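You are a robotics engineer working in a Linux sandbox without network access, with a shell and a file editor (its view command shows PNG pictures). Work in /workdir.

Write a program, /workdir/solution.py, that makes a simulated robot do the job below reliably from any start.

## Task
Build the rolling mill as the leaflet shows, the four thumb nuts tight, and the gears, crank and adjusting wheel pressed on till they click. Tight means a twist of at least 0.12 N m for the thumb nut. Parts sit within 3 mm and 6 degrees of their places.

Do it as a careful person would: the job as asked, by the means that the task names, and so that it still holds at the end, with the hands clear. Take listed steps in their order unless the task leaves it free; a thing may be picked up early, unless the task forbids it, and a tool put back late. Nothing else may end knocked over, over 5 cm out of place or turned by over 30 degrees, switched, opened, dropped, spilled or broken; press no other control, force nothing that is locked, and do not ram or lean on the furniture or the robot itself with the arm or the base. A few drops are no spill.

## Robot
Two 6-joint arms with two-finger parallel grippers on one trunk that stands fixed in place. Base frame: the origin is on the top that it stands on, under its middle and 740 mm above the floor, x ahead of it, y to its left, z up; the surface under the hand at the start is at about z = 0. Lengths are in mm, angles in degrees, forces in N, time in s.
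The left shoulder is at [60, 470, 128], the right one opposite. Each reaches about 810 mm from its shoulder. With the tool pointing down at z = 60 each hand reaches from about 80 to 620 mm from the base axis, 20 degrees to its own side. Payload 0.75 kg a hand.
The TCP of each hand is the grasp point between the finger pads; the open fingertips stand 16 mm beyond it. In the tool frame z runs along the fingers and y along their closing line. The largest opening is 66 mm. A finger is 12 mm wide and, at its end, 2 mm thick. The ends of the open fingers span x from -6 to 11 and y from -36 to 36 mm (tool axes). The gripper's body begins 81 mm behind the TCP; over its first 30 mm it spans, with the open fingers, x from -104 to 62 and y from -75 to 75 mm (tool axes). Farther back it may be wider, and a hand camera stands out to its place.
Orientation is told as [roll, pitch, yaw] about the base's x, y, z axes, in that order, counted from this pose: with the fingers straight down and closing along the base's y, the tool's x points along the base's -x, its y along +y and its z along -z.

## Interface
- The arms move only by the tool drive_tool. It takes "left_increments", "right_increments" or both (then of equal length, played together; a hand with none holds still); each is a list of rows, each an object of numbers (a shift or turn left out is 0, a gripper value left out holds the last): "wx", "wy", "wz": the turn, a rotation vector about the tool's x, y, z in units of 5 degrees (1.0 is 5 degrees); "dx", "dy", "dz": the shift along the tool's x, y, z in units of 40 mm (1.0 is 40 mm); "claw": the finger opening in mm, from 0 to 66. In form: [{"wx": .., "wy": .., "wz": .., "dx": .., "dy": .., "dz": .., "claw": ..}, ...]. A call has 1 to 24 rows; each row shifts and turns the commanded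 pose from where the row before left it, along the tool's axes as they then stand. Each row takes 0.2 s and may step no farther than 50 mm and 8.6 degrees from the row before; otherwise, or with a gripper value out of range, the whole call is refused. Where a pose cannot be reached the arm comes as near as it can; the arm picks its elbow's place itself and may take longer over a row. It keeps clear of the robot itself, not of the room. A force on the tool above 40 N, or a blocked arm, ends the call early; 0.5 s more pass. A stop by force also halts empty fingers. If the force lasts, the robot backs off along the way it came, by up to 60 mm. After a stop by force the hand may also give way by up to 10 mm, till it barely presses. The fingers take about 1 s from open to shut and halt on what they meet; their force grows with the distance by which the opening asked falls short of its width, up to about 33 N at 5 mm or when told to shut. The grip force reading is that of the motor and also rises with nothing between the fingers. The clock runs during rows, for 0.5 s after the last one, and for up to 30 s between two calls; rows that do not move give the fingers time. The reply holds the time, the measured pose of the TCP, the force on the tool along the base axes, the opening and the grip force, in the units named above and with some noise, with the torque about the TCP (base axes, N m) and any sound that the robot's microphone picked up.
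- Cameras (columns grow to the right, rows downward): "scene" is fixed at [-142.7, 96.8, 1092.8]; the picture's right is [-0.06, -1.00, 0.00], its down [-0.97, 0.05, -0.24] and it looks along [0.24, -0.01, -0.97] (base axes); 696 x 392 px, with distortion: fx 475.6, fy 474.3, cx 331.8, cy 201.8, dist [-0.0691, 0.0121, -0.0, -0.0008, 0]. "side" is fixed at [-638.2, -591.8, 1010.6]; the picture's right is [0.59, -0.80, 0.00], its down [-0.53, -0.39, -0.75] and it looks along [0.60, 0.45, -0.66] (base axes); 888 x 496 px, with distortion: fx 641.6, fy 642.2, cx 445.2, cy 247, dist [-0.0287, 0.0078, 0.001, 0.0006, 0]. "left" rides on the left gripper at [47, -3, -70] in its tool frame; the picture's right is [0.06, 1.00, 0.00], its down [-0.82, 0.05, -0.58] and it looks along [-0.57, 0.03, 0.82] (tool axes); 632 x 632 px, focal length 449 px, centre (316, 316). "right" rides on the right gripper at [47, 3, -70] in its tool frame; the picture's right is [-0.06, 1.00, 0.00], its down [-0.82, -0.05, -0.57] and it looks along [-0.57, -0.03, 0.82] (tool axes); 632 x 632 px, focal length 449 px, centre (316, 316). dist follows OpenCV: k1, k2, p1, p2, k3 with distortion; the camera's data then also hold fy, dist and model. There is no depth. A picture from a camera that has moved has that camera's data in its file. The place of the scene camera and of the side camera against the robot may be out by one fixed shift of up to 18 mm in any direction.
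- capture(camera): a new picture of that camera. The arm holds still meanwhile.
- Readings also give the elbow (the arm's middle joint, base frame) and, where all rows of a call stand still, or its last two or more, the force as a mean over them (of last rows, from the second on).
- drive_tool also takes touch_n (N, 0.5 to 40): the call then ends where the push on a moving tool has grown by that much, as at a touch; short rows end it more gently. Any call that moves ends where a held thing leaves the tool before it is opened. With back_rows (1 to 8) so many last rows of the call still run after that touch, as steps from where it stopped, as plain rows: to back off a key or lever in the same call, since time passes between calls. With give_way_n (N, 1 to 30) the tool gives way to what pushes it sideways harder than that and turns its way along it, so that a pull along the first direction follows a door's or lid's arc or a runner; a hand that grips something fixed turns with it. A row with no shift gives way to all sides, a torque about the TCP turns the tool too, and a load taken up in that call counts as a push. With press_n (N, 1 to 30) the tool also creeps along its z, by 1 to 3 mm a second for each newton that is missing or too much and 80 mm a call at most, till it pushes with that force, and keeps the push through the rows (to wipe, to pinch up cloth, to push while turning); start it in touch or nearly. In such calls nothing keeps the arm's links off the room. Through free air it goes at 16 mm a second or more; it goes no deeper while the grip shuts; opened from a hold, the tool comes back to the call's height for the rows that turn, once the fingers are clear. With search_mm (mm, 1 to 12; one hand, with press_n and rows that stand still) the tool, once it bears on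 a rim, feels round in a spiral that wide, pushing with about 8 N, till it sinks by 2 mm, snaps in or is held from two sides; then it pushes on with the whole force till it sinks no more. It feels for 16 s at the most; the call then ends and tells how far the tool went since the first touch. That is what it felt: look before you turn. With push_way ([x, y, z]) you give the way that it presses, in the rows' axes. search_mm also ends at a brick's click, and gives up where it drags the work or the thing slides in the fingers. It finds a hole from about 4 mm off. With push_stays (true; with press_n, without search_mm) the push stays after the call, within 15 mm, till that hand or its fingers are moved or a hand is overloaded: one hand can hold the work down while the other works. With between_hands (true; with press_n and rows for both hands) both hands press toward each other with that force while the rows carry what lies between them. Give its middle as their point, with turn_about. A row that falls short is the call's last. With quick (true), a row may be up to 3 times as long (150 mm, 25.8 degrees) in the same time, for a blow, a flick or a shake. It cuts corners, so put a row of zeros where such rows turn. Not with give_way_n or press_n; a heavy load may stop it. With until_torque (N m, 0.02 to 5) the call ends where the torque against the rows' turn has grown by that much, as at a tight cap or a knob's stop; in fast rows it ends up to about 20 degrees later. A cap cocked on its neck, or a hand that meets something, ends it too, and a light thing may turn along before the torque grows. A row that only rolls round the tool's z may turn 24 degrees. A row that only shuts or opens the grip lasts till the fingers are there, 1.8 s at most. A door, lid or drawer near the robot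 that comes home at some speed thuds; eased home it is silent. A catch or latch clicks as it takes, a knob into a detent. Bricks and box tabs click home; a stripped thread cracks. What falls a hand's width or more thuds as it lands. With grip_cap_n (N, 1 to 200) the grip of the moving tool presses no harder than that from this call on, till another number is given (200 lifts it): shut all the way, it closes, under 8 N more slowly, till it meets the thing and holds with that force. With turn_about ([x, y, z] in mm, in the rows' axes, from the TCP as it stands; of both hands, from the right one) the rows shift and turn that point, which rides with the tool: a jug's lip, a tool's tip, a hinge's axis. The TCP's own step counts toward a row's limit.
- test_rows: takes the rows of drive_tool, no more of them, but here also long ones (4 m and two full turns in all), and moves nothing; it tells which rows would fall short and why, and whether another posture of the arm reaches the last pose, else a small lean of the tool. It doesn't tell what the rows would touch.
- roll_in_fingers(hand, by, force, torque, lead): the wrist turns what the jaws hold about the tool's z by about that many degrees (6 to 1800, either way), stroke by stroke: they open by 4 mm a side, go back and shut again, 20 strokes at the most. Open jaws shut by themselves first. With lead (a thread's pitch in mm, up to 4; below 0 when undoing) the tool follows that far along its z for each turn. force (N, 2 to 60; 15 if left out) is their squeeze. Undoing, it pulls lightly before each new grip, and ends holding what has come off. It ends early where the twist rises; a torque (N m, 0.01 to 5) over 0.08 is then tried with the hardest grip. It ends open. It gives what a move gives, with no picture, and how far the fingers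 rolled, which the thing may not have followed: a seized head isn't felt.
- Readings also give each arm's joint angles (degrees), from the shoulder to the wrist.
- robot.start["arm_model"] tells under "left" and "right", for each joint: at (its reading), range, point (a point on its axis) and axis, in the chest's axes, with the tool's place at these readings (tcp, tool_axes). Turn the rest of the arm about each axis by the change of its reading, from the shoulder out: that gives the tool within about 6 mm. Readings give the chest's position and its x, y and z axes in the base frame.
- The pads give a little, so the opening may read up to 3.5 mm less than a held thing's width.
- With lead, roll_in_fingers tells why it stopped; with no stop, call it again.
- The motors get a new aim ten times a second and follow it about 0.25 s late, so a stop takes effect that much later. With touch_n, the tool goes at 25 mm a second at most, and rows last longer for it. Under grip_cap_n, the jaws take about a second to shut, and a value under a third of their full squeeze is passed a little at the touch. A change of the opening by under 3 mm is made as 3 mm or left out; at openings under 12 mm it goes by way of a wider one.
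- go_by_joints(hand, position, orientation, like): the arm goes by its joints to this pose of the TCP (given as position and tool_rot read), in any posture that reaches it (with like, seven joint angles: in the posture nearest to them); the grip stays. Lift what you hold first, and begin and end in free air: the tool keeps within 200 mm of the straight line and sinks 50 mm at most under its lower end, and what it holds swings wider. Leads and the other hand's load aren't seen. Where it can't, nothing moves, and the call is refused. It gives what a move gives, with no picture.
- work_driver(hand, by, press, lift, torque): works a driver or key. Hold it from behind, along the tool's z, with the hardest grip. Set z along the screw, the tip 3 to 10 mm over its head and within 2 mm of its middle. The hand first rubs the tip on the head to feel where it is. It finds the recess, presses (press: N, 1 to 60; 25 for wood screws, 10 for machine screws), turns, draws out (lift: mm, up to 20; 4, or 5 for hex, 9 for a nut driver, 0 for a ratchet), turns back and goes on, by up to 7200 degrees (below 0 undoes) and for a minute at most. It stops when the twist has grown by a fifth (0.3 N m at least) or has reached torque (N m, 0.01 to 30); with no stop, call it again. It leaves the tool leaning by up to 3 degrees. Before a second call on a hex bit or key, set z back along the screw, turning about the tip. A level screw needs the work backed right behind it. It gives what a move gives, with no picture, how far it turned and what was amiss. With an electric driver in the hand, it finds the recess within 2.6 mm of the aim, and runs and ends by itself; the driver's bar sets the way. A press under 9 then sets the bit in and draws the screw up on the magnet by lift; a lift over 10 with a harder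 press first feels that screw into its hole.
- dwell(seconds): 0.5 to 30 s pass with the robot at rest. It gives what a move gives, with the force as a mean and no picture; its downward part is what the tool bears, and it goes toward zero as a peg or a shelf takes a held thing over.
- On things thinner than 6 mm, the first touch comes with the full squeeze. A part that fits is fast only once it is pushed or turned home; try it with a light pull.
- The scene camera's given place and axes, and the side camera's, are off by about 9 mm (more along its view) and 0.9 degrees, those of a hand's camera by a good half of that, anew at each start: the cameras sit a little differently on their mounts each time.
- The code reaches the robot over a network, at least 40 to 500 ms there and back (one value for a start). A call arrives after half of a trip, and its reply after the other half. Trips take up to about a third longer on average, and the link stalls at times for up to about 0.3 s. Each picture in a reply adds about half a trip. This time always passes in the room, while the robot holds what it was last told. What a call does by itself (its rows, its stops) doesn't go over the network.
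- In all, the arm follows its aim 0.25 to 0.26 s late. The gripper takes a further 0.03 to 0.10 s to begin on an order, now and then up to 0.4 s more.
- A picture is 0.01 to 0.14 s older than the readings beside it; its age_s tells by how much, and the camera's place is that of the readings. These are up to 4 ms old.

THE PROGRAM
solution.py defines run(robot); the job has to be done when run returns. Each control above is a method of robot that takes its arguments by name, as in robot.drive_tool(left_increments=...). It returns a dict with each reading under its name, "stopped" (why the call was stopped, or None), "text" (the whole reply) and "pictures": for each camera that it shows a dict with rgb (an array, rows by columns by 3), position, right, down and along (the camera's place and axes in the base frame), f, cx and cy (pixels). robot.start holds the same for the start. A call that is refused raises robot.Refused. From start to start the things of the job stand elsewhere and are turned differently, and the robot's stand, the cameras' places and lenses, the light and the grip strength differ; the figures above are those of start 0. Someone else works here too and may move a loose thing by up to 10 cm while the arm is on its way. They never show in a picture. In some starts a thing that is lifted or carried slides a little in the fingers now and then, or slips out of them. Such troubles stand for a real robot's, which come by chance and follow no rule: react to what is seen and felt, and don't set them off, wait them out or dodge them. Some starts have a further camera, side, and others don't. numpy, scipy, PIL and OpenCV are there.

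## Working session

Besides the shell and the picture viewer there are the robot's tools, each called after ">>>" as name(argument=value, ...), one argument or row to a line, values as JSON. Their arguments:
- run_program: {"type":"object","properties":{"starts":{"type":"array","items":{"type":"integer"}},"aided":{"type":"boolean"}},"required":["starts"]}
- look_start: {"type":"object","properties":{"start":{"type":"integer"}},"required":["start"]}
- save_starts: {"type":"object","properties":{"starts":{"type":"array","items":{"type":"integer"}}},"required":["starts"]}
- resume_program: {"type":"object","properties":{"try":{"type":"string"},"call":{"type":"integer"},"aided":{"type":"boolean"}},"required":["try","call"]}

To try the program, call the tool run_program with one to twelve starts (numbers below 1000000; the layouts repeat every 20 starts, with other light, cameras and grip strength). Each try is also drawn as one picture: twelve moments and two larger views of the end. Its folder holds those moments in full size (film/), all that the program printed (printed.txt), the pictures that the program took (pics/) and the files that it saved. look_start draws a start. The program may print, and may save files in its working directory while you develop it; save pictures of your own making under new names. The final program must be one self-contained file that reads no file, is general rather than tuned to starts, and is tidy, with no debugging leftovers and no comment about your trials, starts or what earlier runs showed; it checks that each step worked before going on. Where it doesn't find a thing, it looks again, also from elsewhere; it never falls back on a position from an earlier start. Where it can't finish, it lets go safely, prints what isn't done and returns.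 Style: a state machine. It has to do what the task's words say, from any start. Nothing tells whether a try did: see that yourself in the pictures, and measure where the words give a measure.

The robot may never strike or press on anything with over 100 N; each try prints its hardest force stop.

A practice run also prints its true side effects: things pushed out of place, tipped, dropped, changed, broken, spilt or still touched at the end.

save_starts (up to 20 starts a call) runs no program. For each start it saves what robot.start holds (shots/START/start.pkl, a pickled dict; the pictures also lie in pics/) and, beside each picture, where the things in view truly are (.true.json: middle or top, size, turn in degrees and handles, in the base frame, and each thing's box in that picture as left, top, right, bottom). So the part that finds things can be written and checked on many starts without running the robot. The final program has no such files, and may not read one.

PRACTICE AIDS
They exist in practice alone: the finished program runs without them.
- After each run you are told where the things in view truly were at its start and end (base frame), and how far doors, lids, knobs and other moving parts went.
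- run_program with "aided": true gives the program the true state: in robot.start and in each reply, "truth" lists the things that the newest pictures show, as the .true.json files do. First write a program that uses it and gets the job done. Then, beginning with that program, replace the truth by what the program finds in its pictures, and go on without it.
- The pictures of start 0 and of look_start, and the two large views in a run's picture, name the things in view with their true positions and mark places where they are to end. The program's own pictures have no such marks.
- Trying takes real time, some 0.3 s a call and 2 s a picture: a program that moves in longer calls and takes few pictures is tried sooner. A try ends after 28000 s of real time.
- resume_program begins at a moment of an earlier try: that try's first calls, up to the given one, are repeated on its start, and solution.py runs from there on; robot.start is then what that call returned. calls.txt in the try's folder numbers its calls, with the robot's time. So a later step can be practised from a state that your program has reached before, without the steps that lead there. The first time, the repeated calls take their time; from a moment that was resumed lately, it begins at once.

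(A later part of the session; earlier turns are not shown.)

>>> run_program(
  starts=[100,101,103,104,105,106,107,108,110,112,115,118],
)

```text
start 100: the program ran to its end; ended at 2003 s after 1298 calls; force stops 0; side effects: none; picture: runs/037_start100/film.png
truly, at the start (base frame, mm): mill frame middle [129.0, 60.0, 73.0], turned -80.0 degrees; bottom bearing middle [68.0, 297.0, 16.0], turned -90.0 degrees; bottom bearing middle [153.0, 297.0, 16.0], turned -90.0 degrees; spacer bearing middle [68.0, 245.0, 23.0], turned -90.0 degrees; spacer bearing middle [153.0, 245.0, 23.0], turned -90.0 degrees; pressure block middle [67.0, 193.0, 17.0], turned -90.0 degrees; pressure block middle [152.0, 193.0, 17.0], turned -90.0 degrees; plain roller middle [210.0, -248.0, 22.0], turned -5.0 degrees; grooved roller middle [276.0, -246.0, 22.0], turned -5.0 degrees; yoke middle [234.0, 244.0, 22.0], turned -90.0 degrees; thumb nut middle [36.0, -149.0, 13.0], turned -95.0 degrees; thumb nut middle [31.0, -201.0, 13.0], turned -95.0 degrees; thumb nut middle [26.0, -252.0, 13.0], turned -95.0 degrees; thumb nut middle [21.0, -304.0, 13.0], turned -95.0 degrees; gear middle [151.0, -163.0, 13.0], turned -95.0 degrees; gear middle [145.0, -229.0, 13.0], turned -95.0 degrees
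truly, at the end (base frame, mm): mill frame middle [129.0, 60.0, 73.0], turned -80.0 degrees; bottom bearing middle [122.0, 99.0, 60.0], turned -80.0 degrees; bottom bearing middle [136.0, 20.0, 60.0], turned -80.0 degrees; spacer bearing middle [122.0, 99.0, 87.0], turned -80.0 degrees; spacer bearing middle [136.0, 21.0, 87.0], turned -80.0 degrees; pressure block middle [136.0, 20.0, 114.0], turned -80.0 degrees; pressure block middle [122.0, 99.0, 114.0], turned -80.0 degrees; plain roller middle [131.0, 46.0, 70.0], turned 10.0 degrees; grooved roller middle [130.0, 55.0, 103.0], turned 10.0 degrees; yoke middle [129.0, 59.0, 140.0], turned -80.0 degrees; thumb nut middle [114.0, 16.0, 144.0], turned -91.0 degrees; thumb nut middle [100.0, 95.0, 144.0], turned -102.0 degrees; thumb nut middle [143.0, 103.0, 144.0], turned -119.0 degrees; thumb nut middle [158.0, 24.0, 144.0], turned 17.0 degrees; gear middle [139.0, 4.0, 103.0], turned -170.0 degrees; gear middle [139.0, 4.0, 70.0], turned 10.0 degrees
Setback in reach: the gear is not where it was
The rolling mill is built.
real 4272 s, 1298 calls

start 101: the program ran to its end; ended at 2019 s after 1286 calls; force stops 0; side effects: none; picture: runs/037_start101/film.png
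truly, at the start (base frame, mm): mill frame middle [203.0, 16.0, 73.0], turned -117.0 degrees; bottom bearing middle [55.0, 284.0, 16.0], turned -82.0 degrees; bottom bearing middle [139.0, 296.0, 16.0], turned -82.0 degrees; spacer bearing middle [62.0, 232.0, 23.0], turned -82.0 degrees; spacer bearing middle [146.0, 244.0, 23.0], turned -82.0 degrees; pressure block middle [70.0, 181.0, 17.0], turned -82.0 degrees; pressure block middle [154.0, 193.0, 17.0], turned -82.0 degrees; plain roller middle [213.0, -228.0, 22.0], turned 1.0 degrees; grooved roller middle [278.0, -218.0, 22.0], turned 1.0 degrees; yoke middle [227.0, 256.0, 22.0], turned -82.0 degrees; thumb nut middle [29.0, -148.0, 13.0], turned -89.0 degrees; thumb nut middle [30.0, -200.0, 13.0], turned -89.0 degrees; thumb nut middle [31.0, -252.0, 13.0], turned -89.0 degrees; thumb nut middle [32.0, -304.0, 13.0], turned -89.0 degrees; gear middle [145.0, -150.0, 13.0], turned -89.0 degrees; gear middle [146.0, -216.0, 13.0], turned -89.0 degrees
truly, at the end (base frame, mm): mill frame middle [203.0, 17.0, 73.0], turned -118.0 degrees; bottom bearing middle [222.0, 53.0, 60.0], turned -118.0 degrees; bottom bearing middle [185.0, -19.0, 60.0], turned -117.0 degrees; spacer bearing middle [222.0, 53.0, 87.0], turned -118.0 degrees; spacer bearing middle [185.0, -19.0, 87.0], turned -118.0 degrees; pressure block middle [185.0, -19.0, 114.0], turned -118.0 degrees; pressure block middle [222.0, 53.0, 114.0], turned -118.0 degrees; plain roller middle [197.0, 5.0, 70.0], turned -27.0 degrees; grooved roller middle [201.0, 12.0, 103.0], turned -28.0 degrees; yoke middle [204.0, 16.0, 140.0], turned -118.0 degrees; thumb nut middle [204.0, -29.0, 144.0], turned -36.0 degrees; thumb nut middle [241.0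, 42.0, 144.0], turned -111.0 degrees; thumb nut middle [202.0, 62.0, 144.0], turned -67.0 degrees; thumb nut middle [165.0, -9.0, 144.0], turned -10.0 degrees; gear middle [177.0, -34.0, 103.0], turned 152.0 degrees; gear middle [177.0, -34.0, 70.0], turned -27.0 degrees
The rolling mill is built.
real 4590 s, 1286 calls

start 103: the program ran to its end; ended at 2151 s after 1252 calls; force stops 0; side effects: none; picture: runs/037_start103/film.png
truly, at the start (base frame, mm): mill frame middle [154.0, 36.0, 73.0], turned -103.0 degrees; bottom bearing middle [73.0, 296.0, 16.0], turned -96.0 degrees; bottom bearing middle [158.0, 287.0, 16.0], turned -96.0 degrees; spacer bearing middle [67.0, 244.0, 23.0], turned -96.0 degrees; spacer bearing middle [152.0, 235.0, 23.0], turned -96.0 degrees; pressure block middle [62.0, 193.0, 17.0], turned -96.0 degrees; pressure block middle [146.0, 183.0, 17.0], turned -96.0 degrees; plain roller middle [196.0, -239.0, 22.0], turned 4.0 degrees; grooved roller middle [261.0, -226.0, 22.0], turned 4.0 degrees; yoke middle [232.0, 226.0, 22.0], turned -96.0 degrees; thumb nut middle [9.0, -168.0, 13.0], turned -86.0 degrees; thumb nut middle [12.0, -219.0, 13.0], turned -86.0 degrees; thumb nut middle [15.0, -271.0, 13.0], turned -86.0 degrees; thumb nut middle [19.0, -323.0, 13.0], turned -86.0 degrees; gear middle [125.0, -164.0, 13.0], turned -86.0 degrees; gear middle [129.0, -230.0, 13.0], turned -86.0 degrees
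truly, at the end (base frame, mm): mill frame middle [154.0, 36.0, 73.0], turned -103.0 degrees; bottom bearing middle [163.0, 76.0, 60.0], turned -103.0 degrees; bottom bearing middle [146.0, -3.0, 60.0], turned -103.0 degrees; spacer bearing middle [163.0, 76.0, 87.0], turned -103.0 degrees; spacer bearing middle [146.0, -2.0, 87.0], turned -102.0 degrees; pressure block middle [163.0, 76.0, 114.0], turned -103.0 degrees; pressure block middle [146.0, -3.0, 114.0], turned -103.0 degrees; plain roller middle [152.0, 23.0, 70.0], turned -13.0 degrees; grooved roller middle [154.0, 31.0, 103.0], turned -12.0 degrees; yoke middle [155.0, 36.0, 140.0], turned -103.0 degrees; thumb nut middle [142.0, 80.0, 144.0], turned 115.0 degrees; thumb nut middle [124.0, 2.0, 144.0], turned -52.0 degrees; thumb nut middle [185.0, 71.0, 144.0], turned -20.0 degrees; thumb nut middle [167.0, -7.0, 144.0], turned 9.0 degrees; gear middle [143.0, -19.0, 103.0], turned 168.0 degrees; gear middle [142.0, -19.0, 70.0], turned -13.0 degrees
Setback in reach: the right arm was stopped: out of reach
Setback in reach: the right arm was stopped: out of reach
The rolling mill is built.
real 4647 s, 1252 calls

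start 104: the program ran to its end; ended at 2186 s after 1388 calls; force stops 0; side effects: none; picture: runs/037_start104/film.png
truly, at the start (base frame, mm): mill frame middle [131.0, 22.0, 73.0], turned -70.0 degrees; bottom bearing middle [91.0, 281.0, 16.0], turned -88.0 degrees; bottom bearing middle [176.0, 284.0, 16.0], turned -88.0 degrees; spacer bearing middle [93.0, 229.0, 23.0], turned -88.0 degrees; spacer bearing middle [178.0, 232.0, 23.0], turned -88.0 degrees; pressure block middle [95.0, 177.0, 17.0], turned -88.0 degrees; pressure block middle [180.0, 180.0, 17.0], turned -88.0 degrees; plain roller middle [215.0, -223.0, 22.0], turned 3.0 degrees; grooved roller middle [280.0, -211.0, 22.0], turned 3.0 degrees; yoke middle [259.0, 236.0, 22.0], turned -88.0 degrees; thumb nut middle [28.0, -148.0, 13.0], turned -87.0 degrees; thumb nut middle [31.0, -200.0, 13.0], turned -87.0 degrees; thumb nut middle [33.0, -252.0, 13.0], turned -87.0 degrees; thumb nut middle [36.0, -304.0, 13.0], turned -87.0 degrees; gear middle [144.0, -147.0, 13.0], turned -87.0 degrees; gear middle [148.0, -213.0, 13.0], turned -87.0 degrees
truly, at the end (base frame, mm): mill frame middle [131.0, 22.0, 73.0], turned -70.0 degrees; bottom bearing middle [145.0, -16.0, 60.0], turned -70.0 degrees; bottom bearing middle [118.0, 60.0, 60.0], turned -70.0 degrees; spacer bearing middle [117.0, 60.0, 87.0], turned -70.0 degrees; spacer bearing middle [145.0, -16.0, 87.0], turned -70.0 degrees; pressure block middle [145.0, -16.0, 114.0], turned -70.0 degrees; pressure block middle [117.0, 60.0, 114.0], turned -70.0 degrees; plain roller middle [136.0, 9.0, 70.0], turned 20.0 degrees; grooved roller middle [133.0, 17.0, 103.0], turned 20.0 degrees; yoke middle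 [131.0, 22.0, 140.0], turned -70.0 degrees; thumb nut middle [138.0, 67.0, 144.0], turned 1.0 degrees; thumb nut middle [124.0, -23.0, 144.0], turned 57.0 degrees; thumb nut middle [97.0, 52.0, 144.0], turned -147.0 degrees; thumb nut middle [165.0, -8.0, 144.0], turned 26.0 degrees; gear middle [151.0, -31.0, 103.0], turned 20.0 degrees; gear middle [151.0, -31.0, 70.0], turned 20.0 degrees
Setback in carry: the left arm was stopped: stopped in row 5 (left hand): the held thing left the tool; the commanded pose is now the measured one
Setback in reach: the thumb nut is not where it was
The rolling mill is built.
real 4942 s, 1388 calls

start 105: the program ran to its end; ended at 526 s after 252 calls; force stops 0; side effects: none; picture: runs/037_start105/film.png
truly, at the start (base frame, mm): mill frame middle [154.0, 26.0, 73.0], turned -107.0 degrees; bottom bearing middle [61.0, 273.0, 16.0], turned -76.0 degrees; bottom bearing middle [143.0, 294.0, 16.0], turned -76.0 degrees; spacer bearing middle [73.0, 223.0, 23.0], turned -76.0 degrees; spacer bearing middle [156.0, 243.0, 23.0], turned -76.0 degrees; pressure block middle [86.0, 172.0, 17.0], turned -76.0 degrees; pressure block middle [168.0, 193.0, 17.0], turned -76.0 degrees; plain roller middle [203.0, -227.0, 22.0], turned 8.0 degrees; grooved roller middle [266.0, -210.0, 22.0], turned 8.0 degrees; yoke middle [235.0, 263.0, 22.0], turned -76.0 degrees; thumb nut middle [10.0, -169.0, 13.0], turned -82.0 degrees; thumb nut middle [17.0, -221.0, 13.0], turned -82.0 degrees; thumb nut middle [24.0, -272.0, 13.0], turned -82.0 degrees; thumb nut middle [31.0, -324.0, 13.0], turned -82.0 degrees; gear middle [126.0, -158.0, 13.0], turned -82.0 degrees; gear middle [135.0, -223.0, 13.0],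 turned -82.0 degrees
truly, at the end (base frame, mm): mill frame middle [154.0, 26.0, 73.0], turned -107.0 degrees; bottom bearing middle [166.0, 64.0, 60.0], turned -107.0 degrees; bottom bearing middle [143.0, -12.0, 60.0], turned -107.0 degrees; spacer bearing middle [73.0, 223.0, 23.0], turned -76.0 degrees; spacer bearing middle [156.0, 243.0, 23.0], turned -76.0 degrees; pressure block middle [86.0, 172.0, 17.0], turned -76.0 degrees; pressure block middle [168.0, 193.0, 17.0], turned -76.0 degrees; plain roller middle [203.0, -228.0, 22.0], turned 8.0 degrees; grooved roller middle [266.0, -210.0, 22.0], turned 8.0 degrees; yoke middle [235.0, 263.0, 22.0], turned -76.0 degrees; thumb nut middle [10.0, -169.0, 13.0], turned -82.0 degrees; thumb nut middle [17.0, -221.0, 13.0], turned -82.0 degrees; thumb nut middle [24.0, -272.0, 13.0], turned -82.0 degrees; thumb nut middle [31.0, -324.0, 13.0], turned -82.0 degrees; gear middle [126.0, -158.0, 13.0], turned -82.0 degrees; gear middle [135.0, -223.0, 13.0], turned -82.0 degrees
Setback in align: the mill is not where it was
Setback in recover: the right camera does not find the frame
Setback in recover: the right camera does not find the frame
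Setback in recover: the right camera does not find the frame
Setback in recover: the right camera does not find the frame
Setback in recover: the right camera does not find the frame
Setback in recover: the right camera does not find the frame
Setback in recover: the right camera does not find the frame
Setback in recover: the right camera does not find the frame
Not done: plain roller, spacer bearing, spacer bearing, grooved roller, pressure block, pressure block, yoke, thumb nut, thumb nut, thumb nut, thumb nut, gear, gear, crank, adjusting wheel
real 906 s, 252 calls

start 106: the program ran to its end; ended at 3428 s after 1480 calls; force stops 0; side effects: none; picture: runs/037_start106/film.png
truly, at the start (base frame, mm): mill frame middle [169.0, -1.0, 73.0], turned -61.0 degrees; bottom bearing middle [69.0, 294.0, 16.0], turned -103.0 degrees; bottom bearing middle [152.0, 275.0, 16.0], turned -103.0 degrees; spacer bearing middle [58.0, 243.0, 23.0], turned -103.0 degrees; spacer bearing middle [141.0, 225.0, 23.0], turned -103.0 degrees; pressure block middle [47.0, 192.0, 17.0], turned -103.0 degrees; pressure block middle [130.0, 174.0, 17.0], turned -103.0 degrees; plain roller middle [216.0, -251.0, 22.0], turned -3.0 degrees; grooved roller middle [282.0, -246.0, 22.0], turned -3.0 degrees; yoke middle [220.0, 207.0, 22.0], turned -103.0 degrees; thumb nut middle [38.0, -158.0, 13.0], turned -93.0 degrees; thumb nut middle [36.0, -210.0, 13.0], turned -93.0 degrees; thumb nut middle [33.0, -262.0, 13.0], turned -93.0 degrees; thumb nut middle [30.0, -314.0, 13.0], turned -93.0 degrees; gear middle [154.0, -169.0, 13.0], turned -93.0 degrees; gear middle [150.0, -234.0, 13.0], turned -93.0 degrees
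truly, at the end (base frame, mm): mill frame middle [169.0, -1.0, 73.0], turned -61.0 degrees; bottom bearing middle [150.0, 34.0, 60.0], turned 119.0 degrees; bottom bearing middle [188.0, -36.0, 60.0], turned -61.0 degrees; spacer bearing middle [189.0, -36.0, 87.0], turned -61.0 degrees; spacer bearing middle [150.0, 34.0, 87.0], turned -61.0 degrees; pressure block middle [189.0, -36.0, 114.0], turned -61.0 degrees; pressure block middle [150.0, 34.0, 114.0], turned -61.0 degrees; plain roller middle [176.0, -13.0, 70.0], turned 29.0 degrees; grooved roller middle [173.0, -8.0, 103.0], turned 29.0 degrees; yoke middle [169.0, -1.0, 140.0], turned -61.0 degrees; thumb nut middle [169.0, -47.0, 144.0], turned -24.0 degrees; thumb nut middle [169.0, 44.0, 144.0], turned -119.0 degrees; thumb nut middle [131.0, 23.0, 144.0], turned -98.0 degrees; thumb nut middle [208.0, -26.0, 144.0], turned 21.0 degrees; gear middle [338.0, -451.0, 7.0], turned -157.0 degrees; gear middle [197.0, -51.0, 70.0], turned 29.0 degrees
Setback in grasp: the left arm was stopped: stopped in row 3 (left hand): the held thing left the tool; the commanded pose is now the measured one
Setback in grasp: the left arm was stopped: stopped in row 3 (left hand): the held thing left the tool; the commanded pose is now the measured one
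Setback in grasp: the right arm was stopped: stopped in row 3 (right hand): the held thing left the tool; the commanded pose is now the measured one
Setback in carry: the right arm was stopped: stopped in row 17 (right hand): the held thing left the tool; the commanded pose is now the measured one
Setback in reach: the gear is not where it was
Setback in reach: the gear is not where it was
Setback in reach: the gear is not where it was
Setback in reach: the gear is not where it was
Setback in reach: the gear is not where it was
Setback in reach: the gear is not where it was
Setback in reach: the gear is not where it was
Not done: gear, crank, adjusting wheel
real 6056 s, 1480 calls

start 107: the program ran to its end; ended at 1887 s after 1223 calls; force stops 0; side effects: none; picture: runs/037_start107/film.png
truly, at the start (base frame, mm): mill frame middle [158.0, 34.0, 73.0], turned -65.0 degrees; bottom bearing middle [79.0, 282.0, 16.0], turned -80.0 degrees; bottom bearing middle [163.0, 297.0, 16.0], turned -80.0 degrees; spacer bearing middle [88.0, 231.0, 23.0], turned -80.0 degrees; spacer bearing middle [172.0, 246.0, 23.0], turned -80.0 degrees; pressure block middle [98.0, 179.0, 17.0], turned -80.0 degrees; pressure block middle [181.0, 195.0, 17.0], turned -80.0 degrees; plain roller middle [191.0, -242.0, 22.0], turned 2.0 degrees; grooved roller middle [256.0, -231.0, 22.0], turned 2.0 degrees; yoke middle [252.0, 260.0, 22.0], turned -80.0 degrees; thumb nut middle [5.0, -166.0, 13.0], turned -88.0 degrees; thumb nut middle [7.0, -218.0, 13.0], turned -88.0 degrees; thumb nut middle [9.0, -270.0, 13.0], turned -88.0 degrees; thumb nut middle [11.0, -322.0, 13.0], turned -88.0 degrees; gear middle [121.0, -165.0, 13.0], turned -88.0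 degrees; gear middle [124.0, -231.0, 13.0], turned -88.0 degrees
truly, at the end (base frame, mm): mill frame middle [158.0, 35.0, 73.0], turned -65.0 degrees; bottom bearing middle [141.0, 71.0, 60.0], turned -65.0 degrees; bottom bearing middle [175.0, -2.0, 60.0], turned -65.0 degrees; spacer bearing middle [141.0, 71.0, 87.0], turned -65.0 degrees; spacer bearing middle [175.0, -2.0, 87.0], turned -65.0 degrees; pressure block middle [141.0, 71.0, 114.0], turned -65.0 degrees; pressure block middle [175.0, -2.0, 114.0], turned -65.0 degrees; plain roller middle [164.0, 22.0, 70.0], turned 25.0 degrees; grooved roller middle [160.0, 30.0, 103.0], turned 25.0 degrees; yoke middle [158.0, 34.0, 140.0], turned -65.0 degrees; thumb nut middle [161.0, 80.0, 144.0], turned -57.0 degrees; thumb nut middle [121.0, 62.0, 144.0], turned -58.0 degrees; thumb nut middle [155.0, -11.0, 144.0], turned 17.0 degrees; thumb nut middle [195.0, 7.0, 144.0], turned 20.0 degrees; gear middle [182.0, -17.0, 103.0], turned 25.0 degrees; gear middle [182.0, -17.0, 70.0], turned 25.0 degrees
The rolling mill is built.
real 4219 s, 1223 calls

start 108: the program ran to its end; ended at 2405 s after 1399 calls; force stops 0; side effects: none; picture: runs/037_start108/film.png
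truly, at the start (base frame, mm): mill frame middle [173.0, 8.0, 73.0], turned -94.0 degrees; bottom bearing middle [84.0, 275.0, 16.0], turned -80.0 degrees; bottom bearing middle [168.0, 291.0, 16.0], turned -80.0 degrees; spacer bearing middle [94.0, 224.0, 23.0], turned -80.0 degrees; spacer bearing middle [177.0, 240.0, 23.0], turned -80.0 degrees; pressure block middle [103.0, 173.0, 17.0], turned -80.0 degrees; pressure block middle [187.0, 189.0, 17.0], turned -80.0 degrees; plain roller middle [216.0, -234.0, 22.0], turned 3.0 degrees; grooved roller middle [280.0, -222.0, 22.0], turned 3.0 degrees; yoke middle [257.0, 254.0, 22.0], turned -80.0 degrees; thumb nut middle [29.0, -160.0, 13.0], turned -87.0 degrees; thumb nut middle [31.0, -212.0, 13.0], turned -87.0 degrees; thumb nut middle [34.0, -264.0, 13.0], turned -87.0 degrees; thumb nut middle [37.0, -316.0, 13.0], turned -87.0 degrees; gear middle [145.0, -158.0, 13.0], turned -87.0 degrees; gear middle [148.0, -224.0, 13.0], turned -87.0 degrees
truly, at the end (base frame, mm): mill frame middle [173.0, 9.0, 73.0], turned -94.0 degrees; bottom bearing middle [176.0, 49.0, 60.0], turned -94.0 degrees; bottom bearing middle [171.0, -32.0, 60.0], turned -94.0 degrees; spacer bearing middle [176.0, 49.0, 87.0], turned -94.0 degrees; spacer bearing middle [171.0, -31.0, 87.0], turned -94.0 degrees; pressure block middle [176.0, 49.0, 114.0], turned -94.0 degrees; pressure block middle [171.0, -31.0, 114.0], turned -94.0 degrees; plain roller middle [173.0, -4.0, 70.0], turned -4.0 degrees; grooved roller middle [173.0, 4.0, 103.0], turned -4.0 degrees; yoke middle [173.0, 8.0, 140.0], turned -94.0 degrees; thumb nut middle [149.0, -30.0, 144.0], turned 23.0 degrees; thumb nut middle [154.0, 50.0, 144.0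], turned -41.0 degrees; thumb nut middle [198.0, 47.0, 144.0], turned -56.0 degrees; thumb nut middle [193.0, -32.0, 144.0], turned 109.0 degrees; gear middle [170.0, -48.0, 70.0], turned 176.0 degrees; gear middle [170.0, -48.0, 103.0], turned -4.0 degrees
Setback in grasp: the left arm was stopped: stopped in row 3 (left hand): the held thing left the tool; the commanded pose is now the measured one
Setback in gauge: the spacer bearing is held up on its way in
Setback in reach: the thumb nut is not where it was
Setback in press: the crank does not click
Setback in press: the crank does not click
The rolling mill is built.
real 5375 s, 1399 calls

start 110: the program ran to its end; ended at 2179 s after 1353 calls; force stops 0; side effects: none; picture: runs/037_start110/film.png
truly, at the start (base frame, mm): mill frame middle [153.0, 26.0, 73.0], turned -76.0 degrees; bottom bearing middle [67.0, 290.0, 16.0], turned -90.0 degrees; bottom bearing middle [152.0, 290.0, 16.0], turned -90.0 degrees; spacer bearing middle [67.0, 238.0, 23.0], turned -90.0 degrees; spacer bearing middle [152.0, 238.0, 23.0], turned -90.0 degrees; pressure block middle [67.0, 186.0, 17.0], turned -90.0 degrees; pressure block middle [152.0, 186.0, 17.0], turned -90.0 degrees; plain roller middle [197.0, -262.0, 22.0], turned -3.0 degrees; grooved roller middle [262.0, -257.0, 22.0], turned -3.0 degrees; yoke middle [233.0, 238.0, 22.0], turned -90.0 degrees; thumb nut middle [19.0, -168.0, 13.0], turned -93.0 degrees; thumb nut middle [16.0, -220.0, 13.0], turned -93.0 degrees; thumb nut middle [13.0, -272.0, 13.0], turned -93.0 degrees; thumb nut middle [10.0, -324.0, 13.0], turned -93.0 degrees; gear middle [135.0, -179.0, 13.0], turned -93.0 degrees; gear middle [131.0,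 -245.0, 13.0], turned -93.0 degrees
truly, at the end (base frame, mm): mill frame middle [153.0, 26.0, 73.0], turned -76.0 degrees; bottom bearing middle [143.0, 66.0, 60.0], turned -76.0 degrees; bottom bearing middle [162.0, -13.0, 60.0], turned 104.0 degrees; spacer bearing middle [143.0, 66.0, 87.0], turned -76.0 degrees; spacer bearing middle [162.0, -13.0, 87.0], turned -76.0 degrees; pressure block middle [143.0, 66.0, 114.0], turned -76.0 degrees; pressure block middle [162.0, -13.0, 114.0], turned -76.0 degrees; plain roller middle [156.0, 13.0, 70.0], turned 14.0 degrees; grooved roller middle [154.0, 21.0, 103.0], turned 14.0 degrees; yoke middle [153.0, 26.0, 140.0], turned -76.0 degrees; thumb nut middle [165.0, 70.0, 144.0], turned -113.0 degrees; thumb nut middle [122.0, 60.0, 144.0], turned -99.0 degrees; thumb nut middle [141.0, -18.0, 144.0], turned -8.0 degrees; thumb nut middle [184.0, -7.0, 144.0], turned 6.0 degrees; gear middle [166.0, -29.0, 70.0], turned -166.0 degrees; gear middle [166.0, -29.0, 103.0], turned 14.0 degrees
Setback in grasp: the left arm was stopped: stopped in row 3 (left hand): the held thing left the tool; the commanded pose is now the measured one
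Setback in reach: the right arm was stopped: out of reach
The rolling mill is built.
real 4756 s, 1353 calls

start 112: the program ran to its end; ended at 2081 s after 1293 calls; force stops 0; side effects: none; picture: runs/037_start112/film.png
truly, at the start (base frame, mm): mill frame middle [172.0, 46.0, 73.0], turned -116.0 degrees; bottom bearing middle [67.0, 297.0, 16.0], turned -85.0 degrees; bottom bearing middle [152.0, 304.0, 16.0], turned -85.0 degrees; spacer bearing middle [71.0, 245.0, 23.0], turned -85.0 degrees; spacer bearing middle [156.0, 252.0, 23.0], turned -85.0 degrees; pressure block middle [76.0, 193.0, 17.0], turned -85.0 degrees; pressure block middle [160.0, 200.0, 17.0], turned -85.0 degrees; plain roller middle [186.0, -246.0, 22.0], turned 0.0 degrees; grooved roller middle [251.0, -238.0, 22.0], turned 0.0 degrees; yoke middle [237.0, 259.0, 22.0], turned -85.0 degrees; thumb nut middle [4.0, -162.0, 13.0], turned -90.0 degrees; thumb nut middle [3.0, -214.0, 13.0], turned -90.0 degrees; thumb nut middle [3.0, -266.0, 13.0], turned -90.0 degrees; thumb nut middle [3.0, -318.0, 13.0], turned -90.0 degrees; gear middle [120.0, -166.0, 13.0], turned -90.0 degrees; gear middle [119.0, -232.0, 13.0], turned -90.0 degrees
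truly, at the end (base frame, mm): mill frame middle [172.0, 46.0, 73.0], turned -116.0 degrees; bottom bearing middle [190.0, 82.0, 60.0], turned 64.0 degrees; bottom bearing middle [155.0, 9.0, 60.0], turned -116.0 degrees; spacer bearing middle [190.0, 82.0, 87.0], turned -116.0 degrees; spacer bearing middle [155.0, 9.0, 87.0], turned -116.0 degrees; pressure block middle [190.0, 82.0, 114.0], turned -116.0 degrees; pressure block middle [155.0, 9.0, 114.0], turned -116.0 degrees; plain roller middle [167.0, 33.0, 70.0], turned -26.0 degrees; grooved roller middle [170.0, 41.0, 103.0], turned -26.0 degrees; yoke middle [172.0, 45.0, 140.0], turned -116.0 degrees; thumb nut middle [135.0, 19.0, 144.0], turned 14.0 degrees; thumb nut middle [210.0, 72.0, 144.0], turned 134.0 degrees; thumb nut middle [170.0, 91.0, 144.0], turned 132.0 degrees; thumb nut middle [175.0, 0.0, 144.0], turned 13.0 degrees; gear middle [148.0, -6.0, 70.0], turned 154.0 degrees; gear middle [148.0, -6.0, 103.0], turned -26.0 degrees
Setback in grasp: the left arm was stopped: stopped in row 3 (left hand): the held thing left the tool; the commanded pose is now the measured one
The rolling mill is built.
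real 4466 s, 1293 calls

start 115: the program ran to its end; ended at 2124 s after 1315 calls; force stops 0; side effects: none; picture: runs/037_start115/film.png
truly, at the start (base frame, mm): mill frame middle [134.0, 11.0, 73.0], turned -88.0 degrees; bottom bearing middle [58.0, 293.0, 16.0], turned -87.0 degrees; bottom bearing middle [143.0, 297.0, 16.0], turned -87.0 degrees; spacer bearing middle [61.0, 241.0, 23.0], turned -87.0 degrees; spacer bearing middle [146.0, 245.0, 23.0], turned -87.0 degrees; pressure block middle [63.0, 189.0, 17.0], turned -87.0 degrees; pressure block middle [148.0, 193.0, 17.0], turned -87.0 degrees; plain roller middle [192.0, -231.0, 22.0], turned 6.0 degrees; grooved roller middle [255.0, -217.0, 22.0], turned 6.0 degrees; yoke middle [226.0, 249.0, 22.0], turned -87.0 degrees; thumb nut middle [1.0, -166.0, 13.0], turned -84.0 degrees; thumb nut middle [6.0, -218.0, 13.0], turned -84.0 degrees; thumb nut middle [12.0, -270.0, 13.0], turned -84.0 degrees; thumb nut middle [17.0, -322.0, 13.0], turned -84.0 degrees; gear middle [117.0, -159.0, 13.0], turned -84.0 degrees; gear middle [124.0, -225.0, 13.0], turned -84.0 degrees
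truly, at the end (base frame, mm): mill frame middle [134.0, 11.0, 73.0], turned -88.0 degrees; bottom bearing middle [133.0, 52.0, 60.0], turned -88.0 degrees; bottom bearing middle [136.0, -29.0, 60.0], turned -88.0 degrees; spacer bearing middle [133.0, 52.0, 87.0], turned -88.0 degrees; spacer bearing middle [136.0, -29.0, 87.0], turned -88.0 degrees; pressure block middle [133.0, 52.0, 114.0], turned -88.0 degrees; pressure block middle [136.0, -29.0, 114.0], turned -88.0 degrees; plain roller middle [135.0, -2.0, 70.0], turned 2.0 degrees; grooved roller middle [134.0, 6.0, 103.0], turned 2.0 degrees; yoke middle [134.0, 11.0, 140.0], turned -88.0 degrees; thumb nut middle [114.0, -30.0, 144.0], turned -63.0 degrees; thumb nut middle [155.0, 52.0, 144.0], turned -87.0 degrees; thumb nut middle [111.0, 50.0, 144.0], turned -50.0 degrees; thumb nut middle [158.0, -28.0, 144.0], turned 68.0 degrees; gear middle [136.0, -46.0, 103.0], turned -178.0 degrees; gear middle [137.0, -45.0, 70.0], turned 2.0 degrees
Setback in grasp: the thumb nut is not between the fingers
The rolling mill is built.
real 4528 s, 1315 calls

start 118: the program ran to its end; ended at 2097 s after 1245 calls; force stops 0; side effects: none; picture: runs/037_start118/film.png
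truly, at the start (base frame, mm): mill frame middle [202.0, 39.0, 73.0], turned -115.0 degrees; bottom bearing middle [60.0, 303.0, 16.0], turned -94.0 degrees; bottom bearing middle [145.0, 297.0, 16.0], turned -94.0 degrees; spacer bearing middle [57.0, 251.0, 23.0], turned -94.0 degrees; spacer bearing middle [141.0, 245.0, 23.0], turned -94.0 degrees; pressure block middle [53.0, 199.0, 17.0], turned -94.0 degrees; pressure block middle [138.0, 193.0, 17.0], turned -94.0 degrees; plain roller middle [197.0, -234.0, 22.0], turned 3.0 degrees; grooved roller middle [261.0, -222.0, 22.0], turned 3.0 degrees; yoke middle [222.0, 240.0, 22.0], turned -94.0 degrees; thumb nut middle [10.0, -160.0, 13.0], turned -87.0 degrees; thumb nut middle [12.0, -212.0, 13.0], turned -87.0 degrees; thumb nut middle [15.0, -264.0, 13.0], turned -87.0 degrees; thumb nut middle [18.0, -316.0, 13.0], turned -87.0 degrees; gear middle [126.0, -158.0, 13.0], turned -87.0 degrees; gear middle [129.0, -224.0, 13.0], turned -87.0 degrees
truly, at the end (base frame, mm): mill frame middle [202.0, 39.0, 73.0], turned -115.0 degrees; bottom bearing middle [219.0, 76.0, 60.0], turned -115.0 degrees; bottom bearing middle [185.0, 4.0, 60.0], turned -115.0 degrees; spacer bearing middle [219.0, 76.0, 87.0], turned -115.0 degrees; spacer bearing middle [185.0, 3.0, 87.0], turned -115.0 degrees; pressure block middle [219.0, 76.0, 114.0], turned -115.0 degrees; pressure block middle [185.0, 3.0, 114.0], turned -115.0 degrees; plain roller middle [196.0, 27.0, 70.0], turned -25.0 degrees; grooved roller middle [200.0, 35.0, 103.0], turned -25.0 degrees; yoke middle [202.0, 39.0, 140.0], turned -115.0 degrees; thumb nut middle [205.0, -6.0, 144.0], turned 25.0 degrees; thumb nut middle [239.0, 66.0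, 144.0], turned 91.0 degrees; thumb nut middle [199.0, 85.0, 144.0], turned 103.0 degrees; thumb nut middle [165.0, 12.0, 144.0], turned 26.0 degrees; gear middle [178.0, -12.0, 103.0], turned 155.0 degrees; gear middle [177.0, -12.0, 70.0], turned 155.0 degrees
Setback in grasp: the thumb nut is not between the fingers
Setback in carry: the right arm was stopped: stopped in row 5 (right hand): the held thing left the tool; the commanded pose is now the measured one
The rolling mill is built.
real 4531 s, 1245 calls
```

```bash
cd /workdir; grep -n "==\|SETBACK" runs/037_start105/log.txt | tail -40 | cut -c1-170; echo; sed -n '/carry plain/,$p' runs/037_start105/log.txt | head -70 | cut -c1-170
```

```text
60:[  45  227] == grasp bottom bearing 
63:[  48  236] == carry bottom bearing inhand [ 0.61  0.   -0.41  0.51  0.1   0.03]
65:[  49  243] == align bottom bearing inhand [ 0.61  0.   -0.41  0.51  0.1   0.03]
72:[  58  262] == insert bottom bearing inhand [ 0.59 -0.09 -0.47  0.32  0.26 -0.04] off seat [-0.11 -0.86 96.91 -0.16 -0.15  0.1 ]
86:[  71  291] == gauge bottom bearing inhand [ 0.59 -0.09 -0.47  0.32  0.26 -0.04] off seat [ 0.95 -0.07  2.59 -0.22 -0.18 -0.18]
89:[  72  292] == release bottom bearing inhand [ 0.54 -0.11 -0.4   0.23  0.5  -0.04] off seat [ 0.46  0.5   2.46 -0.46 -0.13 -0.24]
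92:[  75  299] == check bottom bearing 
96:[  77  303] == choose bottom bearing  off seat [ 0.08  0.11 -0.28  0.57  0.16  0.22]
97:[  77  303] == reach bottom bearing 
104:[  87  318] == grasp bottom bearing 
107:[  90  326] == carry bottom bearing inhand [ 1.22 -0.05 -0.8   0.44  0.04 -0.03]
109:[  91  333] == align bottom bearing inhand [ 1.22 -0.05 -0.8   0.44  0.04 -0.03]
118:[ 100  351] == insert bottom bearing inhand [ 1.35 -0.04 -0.91  0.46  0.24 -0.2 ] off seat [-0.33  0.98 95.71  0.21 -0.19  0.22]
132:[ 113  386] == gauge bottom bearing inhand [ 1.35 -0.04 -0.91  0.46  0.24 -0.2 ] off seat [ 1.29 -0.15  2.72  0.41 -0.46 -0.07]
135:[ 114  388] == release bottom bearing inhand [ 1.31 -0.06 -0.79  0.28  0.28 -0.16] off seat [ 0.53  0.43  2.97  0.28 -0.27 -0.17]
138:[ 117  395] == check bottom bearing 
143:[ 119  399] == choose plain roller  off seat [ 0.35 -0.01 -0.17  0.26  0.36  0.21]
145:[ 120  403] == reach plain roller 
152:[ 130  419] == grasp plain roller 
155:[ 133  426] == carry plain roller inhand [-1.16  0.09 -0.3  -0.22  0.1   0.01]
157:[ 134  431] == align plain roller inhand [-1.16  0.09 -0.3  -0.22  0.1   0.01]
165:[ 142  446] SETBACK align plain roller Setback('the mill is not where it was')
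166:[ 142  446] == recover plain roller inhand [-1.02  0.06 -0.43 -0.16  0.14  0.15]
172:[ 154  500] SETBACK recover plain roller Setback('the right camera does not find the frame')
173:[ 154  500] == recover plain roller inhand [-1.02  0.06 -0.43 -0.16  0.14  0.15]
179:[ 166  552] SETBACK recover plain roller Setback('the right camera does not find the frame')
180:[ 166  552] == recover plain roller inhand [-1.02  0.06 -0.43 -0.16  0.14  0.15]
186:[ 178  607] SETBACK recover plain roller Setback('the right camera does not find the frame')
187:[ 178  607] == recover plain roller inhand [-1.02  0.06 -0.43 -0.16  0.14  0.15]
193:[ 190  662] SETBACK recover plain roller Setback('the right camera does not find the frame')
194:[ 190  662] == recover plain roller inhand [-1.02  0.06 -0.43 -0.16  0.14  0.15]
200:[ 202  714] SETBACK recover plain roller Setback('the right camera does not find the frame')
201:[ 202  714] == recover plain roller inhand [-1.02  0.06 -0.43 -0.16  0.14  0.15]
207:[ 214  766] SETBACK recover plain roller Setback('the right camera does not find the frame')
208:[ 214  766] == recover plain roller inhand [-1.02  0.06 -0.43 -0.16  0.14  0.15]
214:[ 226  819] SETBACK recover plain roller Setback('the right camera does not find the frame')
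215:[ 226  819] == recover plain roller inhand [-1.02  0.06 -0.43 -0.16  0.14  0.15]
221:[ 238  873] SETBACK recover plain roller Setback('the right camera does not find the frame')
222:[ 238  873] == give_up plain roller inhand [-1.02  0.06 -0.43 -0.16  0.14  0.15]
223:[ 238  873] == put_down plain roller inhand [-1.02  0.06 -0.43 -0.16  0.14  0.15]

[ 133  426] == carry plain roller inhand [-1.16  0.09 -0.3  -0.22  0.1   0.01]
[ 134  431]    travel r [155.12  24.8  198.85] off [ 0.65  2.29 -3.02 -0.12 -0.37 -0.29] q [ 78.  32.  49.  -1. 102.   8.]
[ 134  431] == align plain roller inhand [-1.16  0.09 -0.3  -0.22  0.1   0.01]
[ 135  433]    sight r plain roller True 0.63 1015 [ 0.    0.   -0.07 -0.01  0.04  0.04] alt 0.63
[ 135  434]    sight r frame True 0.53  854 [ 1.49 -1.41  2.37 -0.36 -0.62  0.37] alt 0.53
[ 135  434]    sight r bottom bearing True 0.55  162 [ 0.62  0.28 -0.03  0.02 -0.03 -0.01] 
[ 141  444]    creep r 6 off [-0.1  0.7  0.9 -0.   0.2 -0.4]
[ 142  446]    sight r plain roller True 0.62 1011 [ 0.12 -0.02  0.15 -0.   -0.16 -0.17] alt 0.62
[ 142  446]    sight r frame False 0.39 1733 [-0.09 -1.86 -0.64 -0.23 -0.63 -0.37] alt 0.37
[ 142  446]    sight r bottom bearing True 0.49  365 [-1.09 -0.9   0.52 -0.11  0.01 -0.05] 
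[ 142  446] SETBACK align plain roller Setback('the mill is not where it was')
[ 142  446] == recover plain roller inhand [-1.02  0.06 -0.43 -0.16  0.14  0.15]
[ 145  454]    travel r [148.8  -51.35 263.66] off [-1.32  1.54  3.98 -0.26  0.07  0.18] q [ 77.  17.  63.  -1. 105.   4.]
[ 147  465]    travel r [ 136.27 -110.45  190.89] off [-6.02 -4.6  -2.17  0.4  -0.73 -0.19] q [ 76. -12. 113.  -1.  56.   2.]
[ 149  475]    travel r [146.39   7.63 215.7 ] off [ 7.04  3.41 -1.78  0.22  0.88 -0.67] q [ 77.  37.  39.   6. 117.  40.]
[ 151  486]    travel r [174.96   1.57 215.7 ] off [ 1.94 -4.2   5.43  0.78  0.88  0.71] q [ 77.  37.  41.  -8. 115. -33.]
[ 153  496]    travel r [205.8    4.23 190.46] off [-2.13 -0.36 -1.55  0.49 -0.78 -0.07] q [ 71.  30.  55.  -0.  98. -77.]
[ 154  500] SETBACK recover plain roller Setback('the right camera does not find the frame')
[ 154  500] == recover plain roller inhand [-1.02  0.06 -0.43 -0.16  0.14  0.15]
[ 157  509]    travel r [148.8  -51.35 263.66] off [-0.51 -1.97  0.37  0.1  -0.12  0.13] q [ 76.  16.  63.  -1. 104.   3.]
[ 159  517]    travel r [ 136.27 -110.45  190.89] off [-3.42  0.4  -1.07 -0.26 -0.69  0.14] q [ 77. -12. 114.  -1.  56.   3.]
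[ 161  527]    travel r [146.39   7.63 215.7 ] off [ 6.08  0.56 -0.36  0.63  0.75 -0.3 ] q [ 77.  37.  40.   5. 116.  40.]
[ 163  539]    travel r [174.96   1.57 215.7 ] off [ 1.06 -5.24 -0.67  0.89  0.4   0.89] q [ 77.  38.  38.  -8. 116. -33.]
[ 165  548]    travel r [205.8    4.23 190.46] off [-2.63  1.66  4.03 -0.33 -0.44  0.06] q [ 72.  30.  56.  -1.  98. -77.]
[ 166  552] SETBACK recover plain roller Setback('the right camera does not find the frame')
[ 166  552] == recover plain roller inhand [-1.02  0.06 -0.43 -0.16  0.14  0.15]
[ 169  563]    travel r [148.8  -51.35 263.66] off [-1.41 -1.03 -0.23  0.19  0.08 -0.09] q [ 77.  16.  62.  -1. 105.   3.]
[ 171  573]    travel r [ 136.27 -110.45  190.89] off [-1.84  1.22 -1.59 -0.44 -0.91  0.42] q [ 77. -12. 115.  -1.  55.   3.]
[ 173  584]    travel r [146.39   7.63 215.7 ] off [ 5.74 -0.71  1.82  0.63  0.46 -0.17] q [ 76.  36.  42.   5. 115.  40.]
[ 175  594]    travel r [174.96   1.57 215.7 ] off [ 1.28 -5.17 -1.39  0.23  0.76  1.08] q [ 77.  39.  36.  -8. 117. -33.]
[ 177  603]    travel r [205.8    4.23 190.46] off [-1.92 -0.21  3.33  0.17 -0.51  0.05] q [ 72.  30.  56.  -1.  97. -77.]
[ 178  607] SETBACK recover plain roller Setback('the right camera does not find the frame')
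[ 178  607] == recover plain roller inhand [-1.02  0.06 -0.43 -0.16  0.14  0.15]
[ 181  618]    travel r [148.8  -51.35 263.66] off [-1.49  0.03  1.58  0.27  0.1   0.12] q [ 77.  16.  63.  -1. 104.   4.]
[ 183  628]    travel r [ 136.27 -110.45  190.89] off [-3.38 -0.87 -4.49 -0.22 -0.8   0.22] q [ 76. -12. 114.  -1.  56.   3.]
[ 185  639]    travel r [146.39   7.63 215.7 ] off [ 3.21  0.52  2.89  0.22  0.53 -0.16] q [ 76.  36.  41.   5. 115.  40.]
[ 187  649]    travel r [174.96   1.57 215.7 ] off [ 1.24 -3.78  0.55  0.6   0.68  0.7 ] q [ 77.  38.  38.  -8. 116. -33.]
[ 189  659]    travel r [205.8    4.23 190.46] off [-2.53 -1.35  2.22 -0.12 -0.61 -0.16] q [ 72.  31.  55.  -0.  98. -77.]
[ 190  662] SETBACK recover plain roller Setback('the right camera does not find the frame')
[ 190  662] == recover plain roller inhand [-1.02  0.06 -0.43 -0.16  0.14  0.15]
[ 193  671]    travel r [148.8  -51.35 263.66] off [-3.09 -0.53  3.06  0.18  0.19 -0.08] q [ 77.  17.  63.  -1. 104.   3.]
[ 195  679]    travel r [ 136.27 -110.45  190.89] off [-1.59  1.45 -1.66 -0.13 -0.88  0.5 ] q [ 77. -12. 115.  -1.  55.   4.]
[ 197  692]    travel r [146.39   7.63 215.7 ] off [ 4.35 -2.19  0.85  0.27  1.   -0.48] q [ 76.  36.  41.   5. 116.  39.]
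[ 199  700]    travel r [174.96   1.57 215.7 ] off [ 0.77 -5.8  -0.86  0.8   0.3   0.89] q [ 77.  38.  38.  -8. 116. -33.]
[ 201  709]    travel r [205.8    4.23 190.46] off [-2.8   0.5   2.96 -0.12 -0.62 -0.15] q [ 72.  30.  56.  -0.  98. -77.]
[ 202  714] SETBACK recover plain roller Setback('the right camera does not find the frame')
[ 202  714] == recover plain roller inhand [-1.02  0.06 -0.43 -0.16  0.14  0.15]
[ 205  723]    travel r [148.8  -51.35 263.66] off [-0.28 -0.99  0.91  0.08  0.18  0.02] q [ 77.  16.  63.  -1. 105.   3.]
[ 207  734]    travel r [ 136.27 -110.45  190.89] off [-4.14  2.09 -1.99 -0.15 -1.08 -0.05] q [ 77. -12. 114.  -1.  55.   4.]
[ 209  745]    travel r [146.39   7.63 215.7 ] off [ 3.5  -2.35  0.28  0.2   1.11 -0.19] q [ 76.  37.  40.   5. 116.  39.]
[ 211  754]    travel r [174.96   1.57 215.7 ] off [ 1.17 -4.54 -0.96  0.96  0.31  0.99] q [ 77.  37.  38.  -8. 116. -33.]
[ 213  763]    travel r [205.8    4.23 190.46] off [-2.63  0.41  3.   -0.14 -0.22 -0.15] q [ 72.  30.  56.  -1.  98. -77.]
[ 214  766] SETBACK recover plain roller Setback('the right camera does not find the frame')
[ 214  766] == recover plain roller inhand [-1.02  0.06 -0.43 -0.16  0.14  0.15]
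[ 217  774]    travel r [148.8  -51.35 263.66] off [-0.99 -1.03 -1.12  0.29 -0.01  0.01] q [ 77.  16.  62.  -1. 105.   3.]
[ 219  783]    travel r [ 136.27 -110.45  190.89] off [-2.14  1.86 -0.33 -0.34 -0.69  0.24] q [ 77. -12. 115.  -1.  55.   3.]
[ 221  796]    travel r [146.39   7.63 215.7 ] off [ 3.11 -1.96 -1.86  0.22  0.91 -0.2 ] q [ 76.  37.  39.   5. 117.  40.]
[ 223  807]    travel r [174.96   1.57 215.7 ] off [ 1.17 -3.47  4.44  0.61  0.67  0.63] q [ 77.  37.  40.  -8. 115. -33.]
[ 225  816]    travel r [205.8    4.23 190.46] off [-1.   -1.24  0.65  0.06 -0.1  -0.26] q [ 72.  31.  55.  -1.  98. -77.]
[ 226  819] SETBACK recover plain roller Setback('the right camera does not find the frame')
[ 226  819] == recover plain roller inhand [-1.02  0.06 -0.43 -0.16  0.14  0.15]
[ 229  830]    travel r [148.8  -51.35 263.66] off [-2.05 -1.3   3.89  0.18  0.29  0.02] q [ 77.  17.  63.  -1. 104.   3.]
[ 231  839]    travel r [ 136.27 -110.45  190.89] off [-1.54  0.5  -2.26 -0.24 -0.99  0.41] q [ 77. -12. 115.  -1.  55.   3.]
[ 233  850]    travel r [146.39   7.63 215.7 ] off [ 4.55 -1.2   0.97  0.34  0.72 -0.28] q [ 76.  36.  41.   5. 116.  40.]
[ 235  860]    travel r [174.96   1.57 215.7 ] off [-0.18 -3.53 -0.58  0.75  0.39  0.6 ] q [ 77.  38.  38.  -8. 116. -33.]
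[ 237  869]    travel r [205.8    4.23 190.46] off [-1.8   0.42  2.62 -0.43 -0.44  0.05] q [ 72.  31.  55.  -1.  98. -77.]
[ 238  873] SETBACK recover plain roller Setback('the right camera does not find the frame')
[ 238  873] == give_up plain roller inhand [-1.02  0.06 -0.43 -0.16  0.14  0.15]
[ 238  873] == put_down plain roller inhand [-1.02  0.06 -0.43 -0.16  0.14  0.15]
[ 240  881]    travel r [ 204.4  -211.73   69.87] off [-0.07  0.4   2.43  0.09  0.21 -0.45] q [ 60.  -2. 125.  -2.  60. -34.]
```

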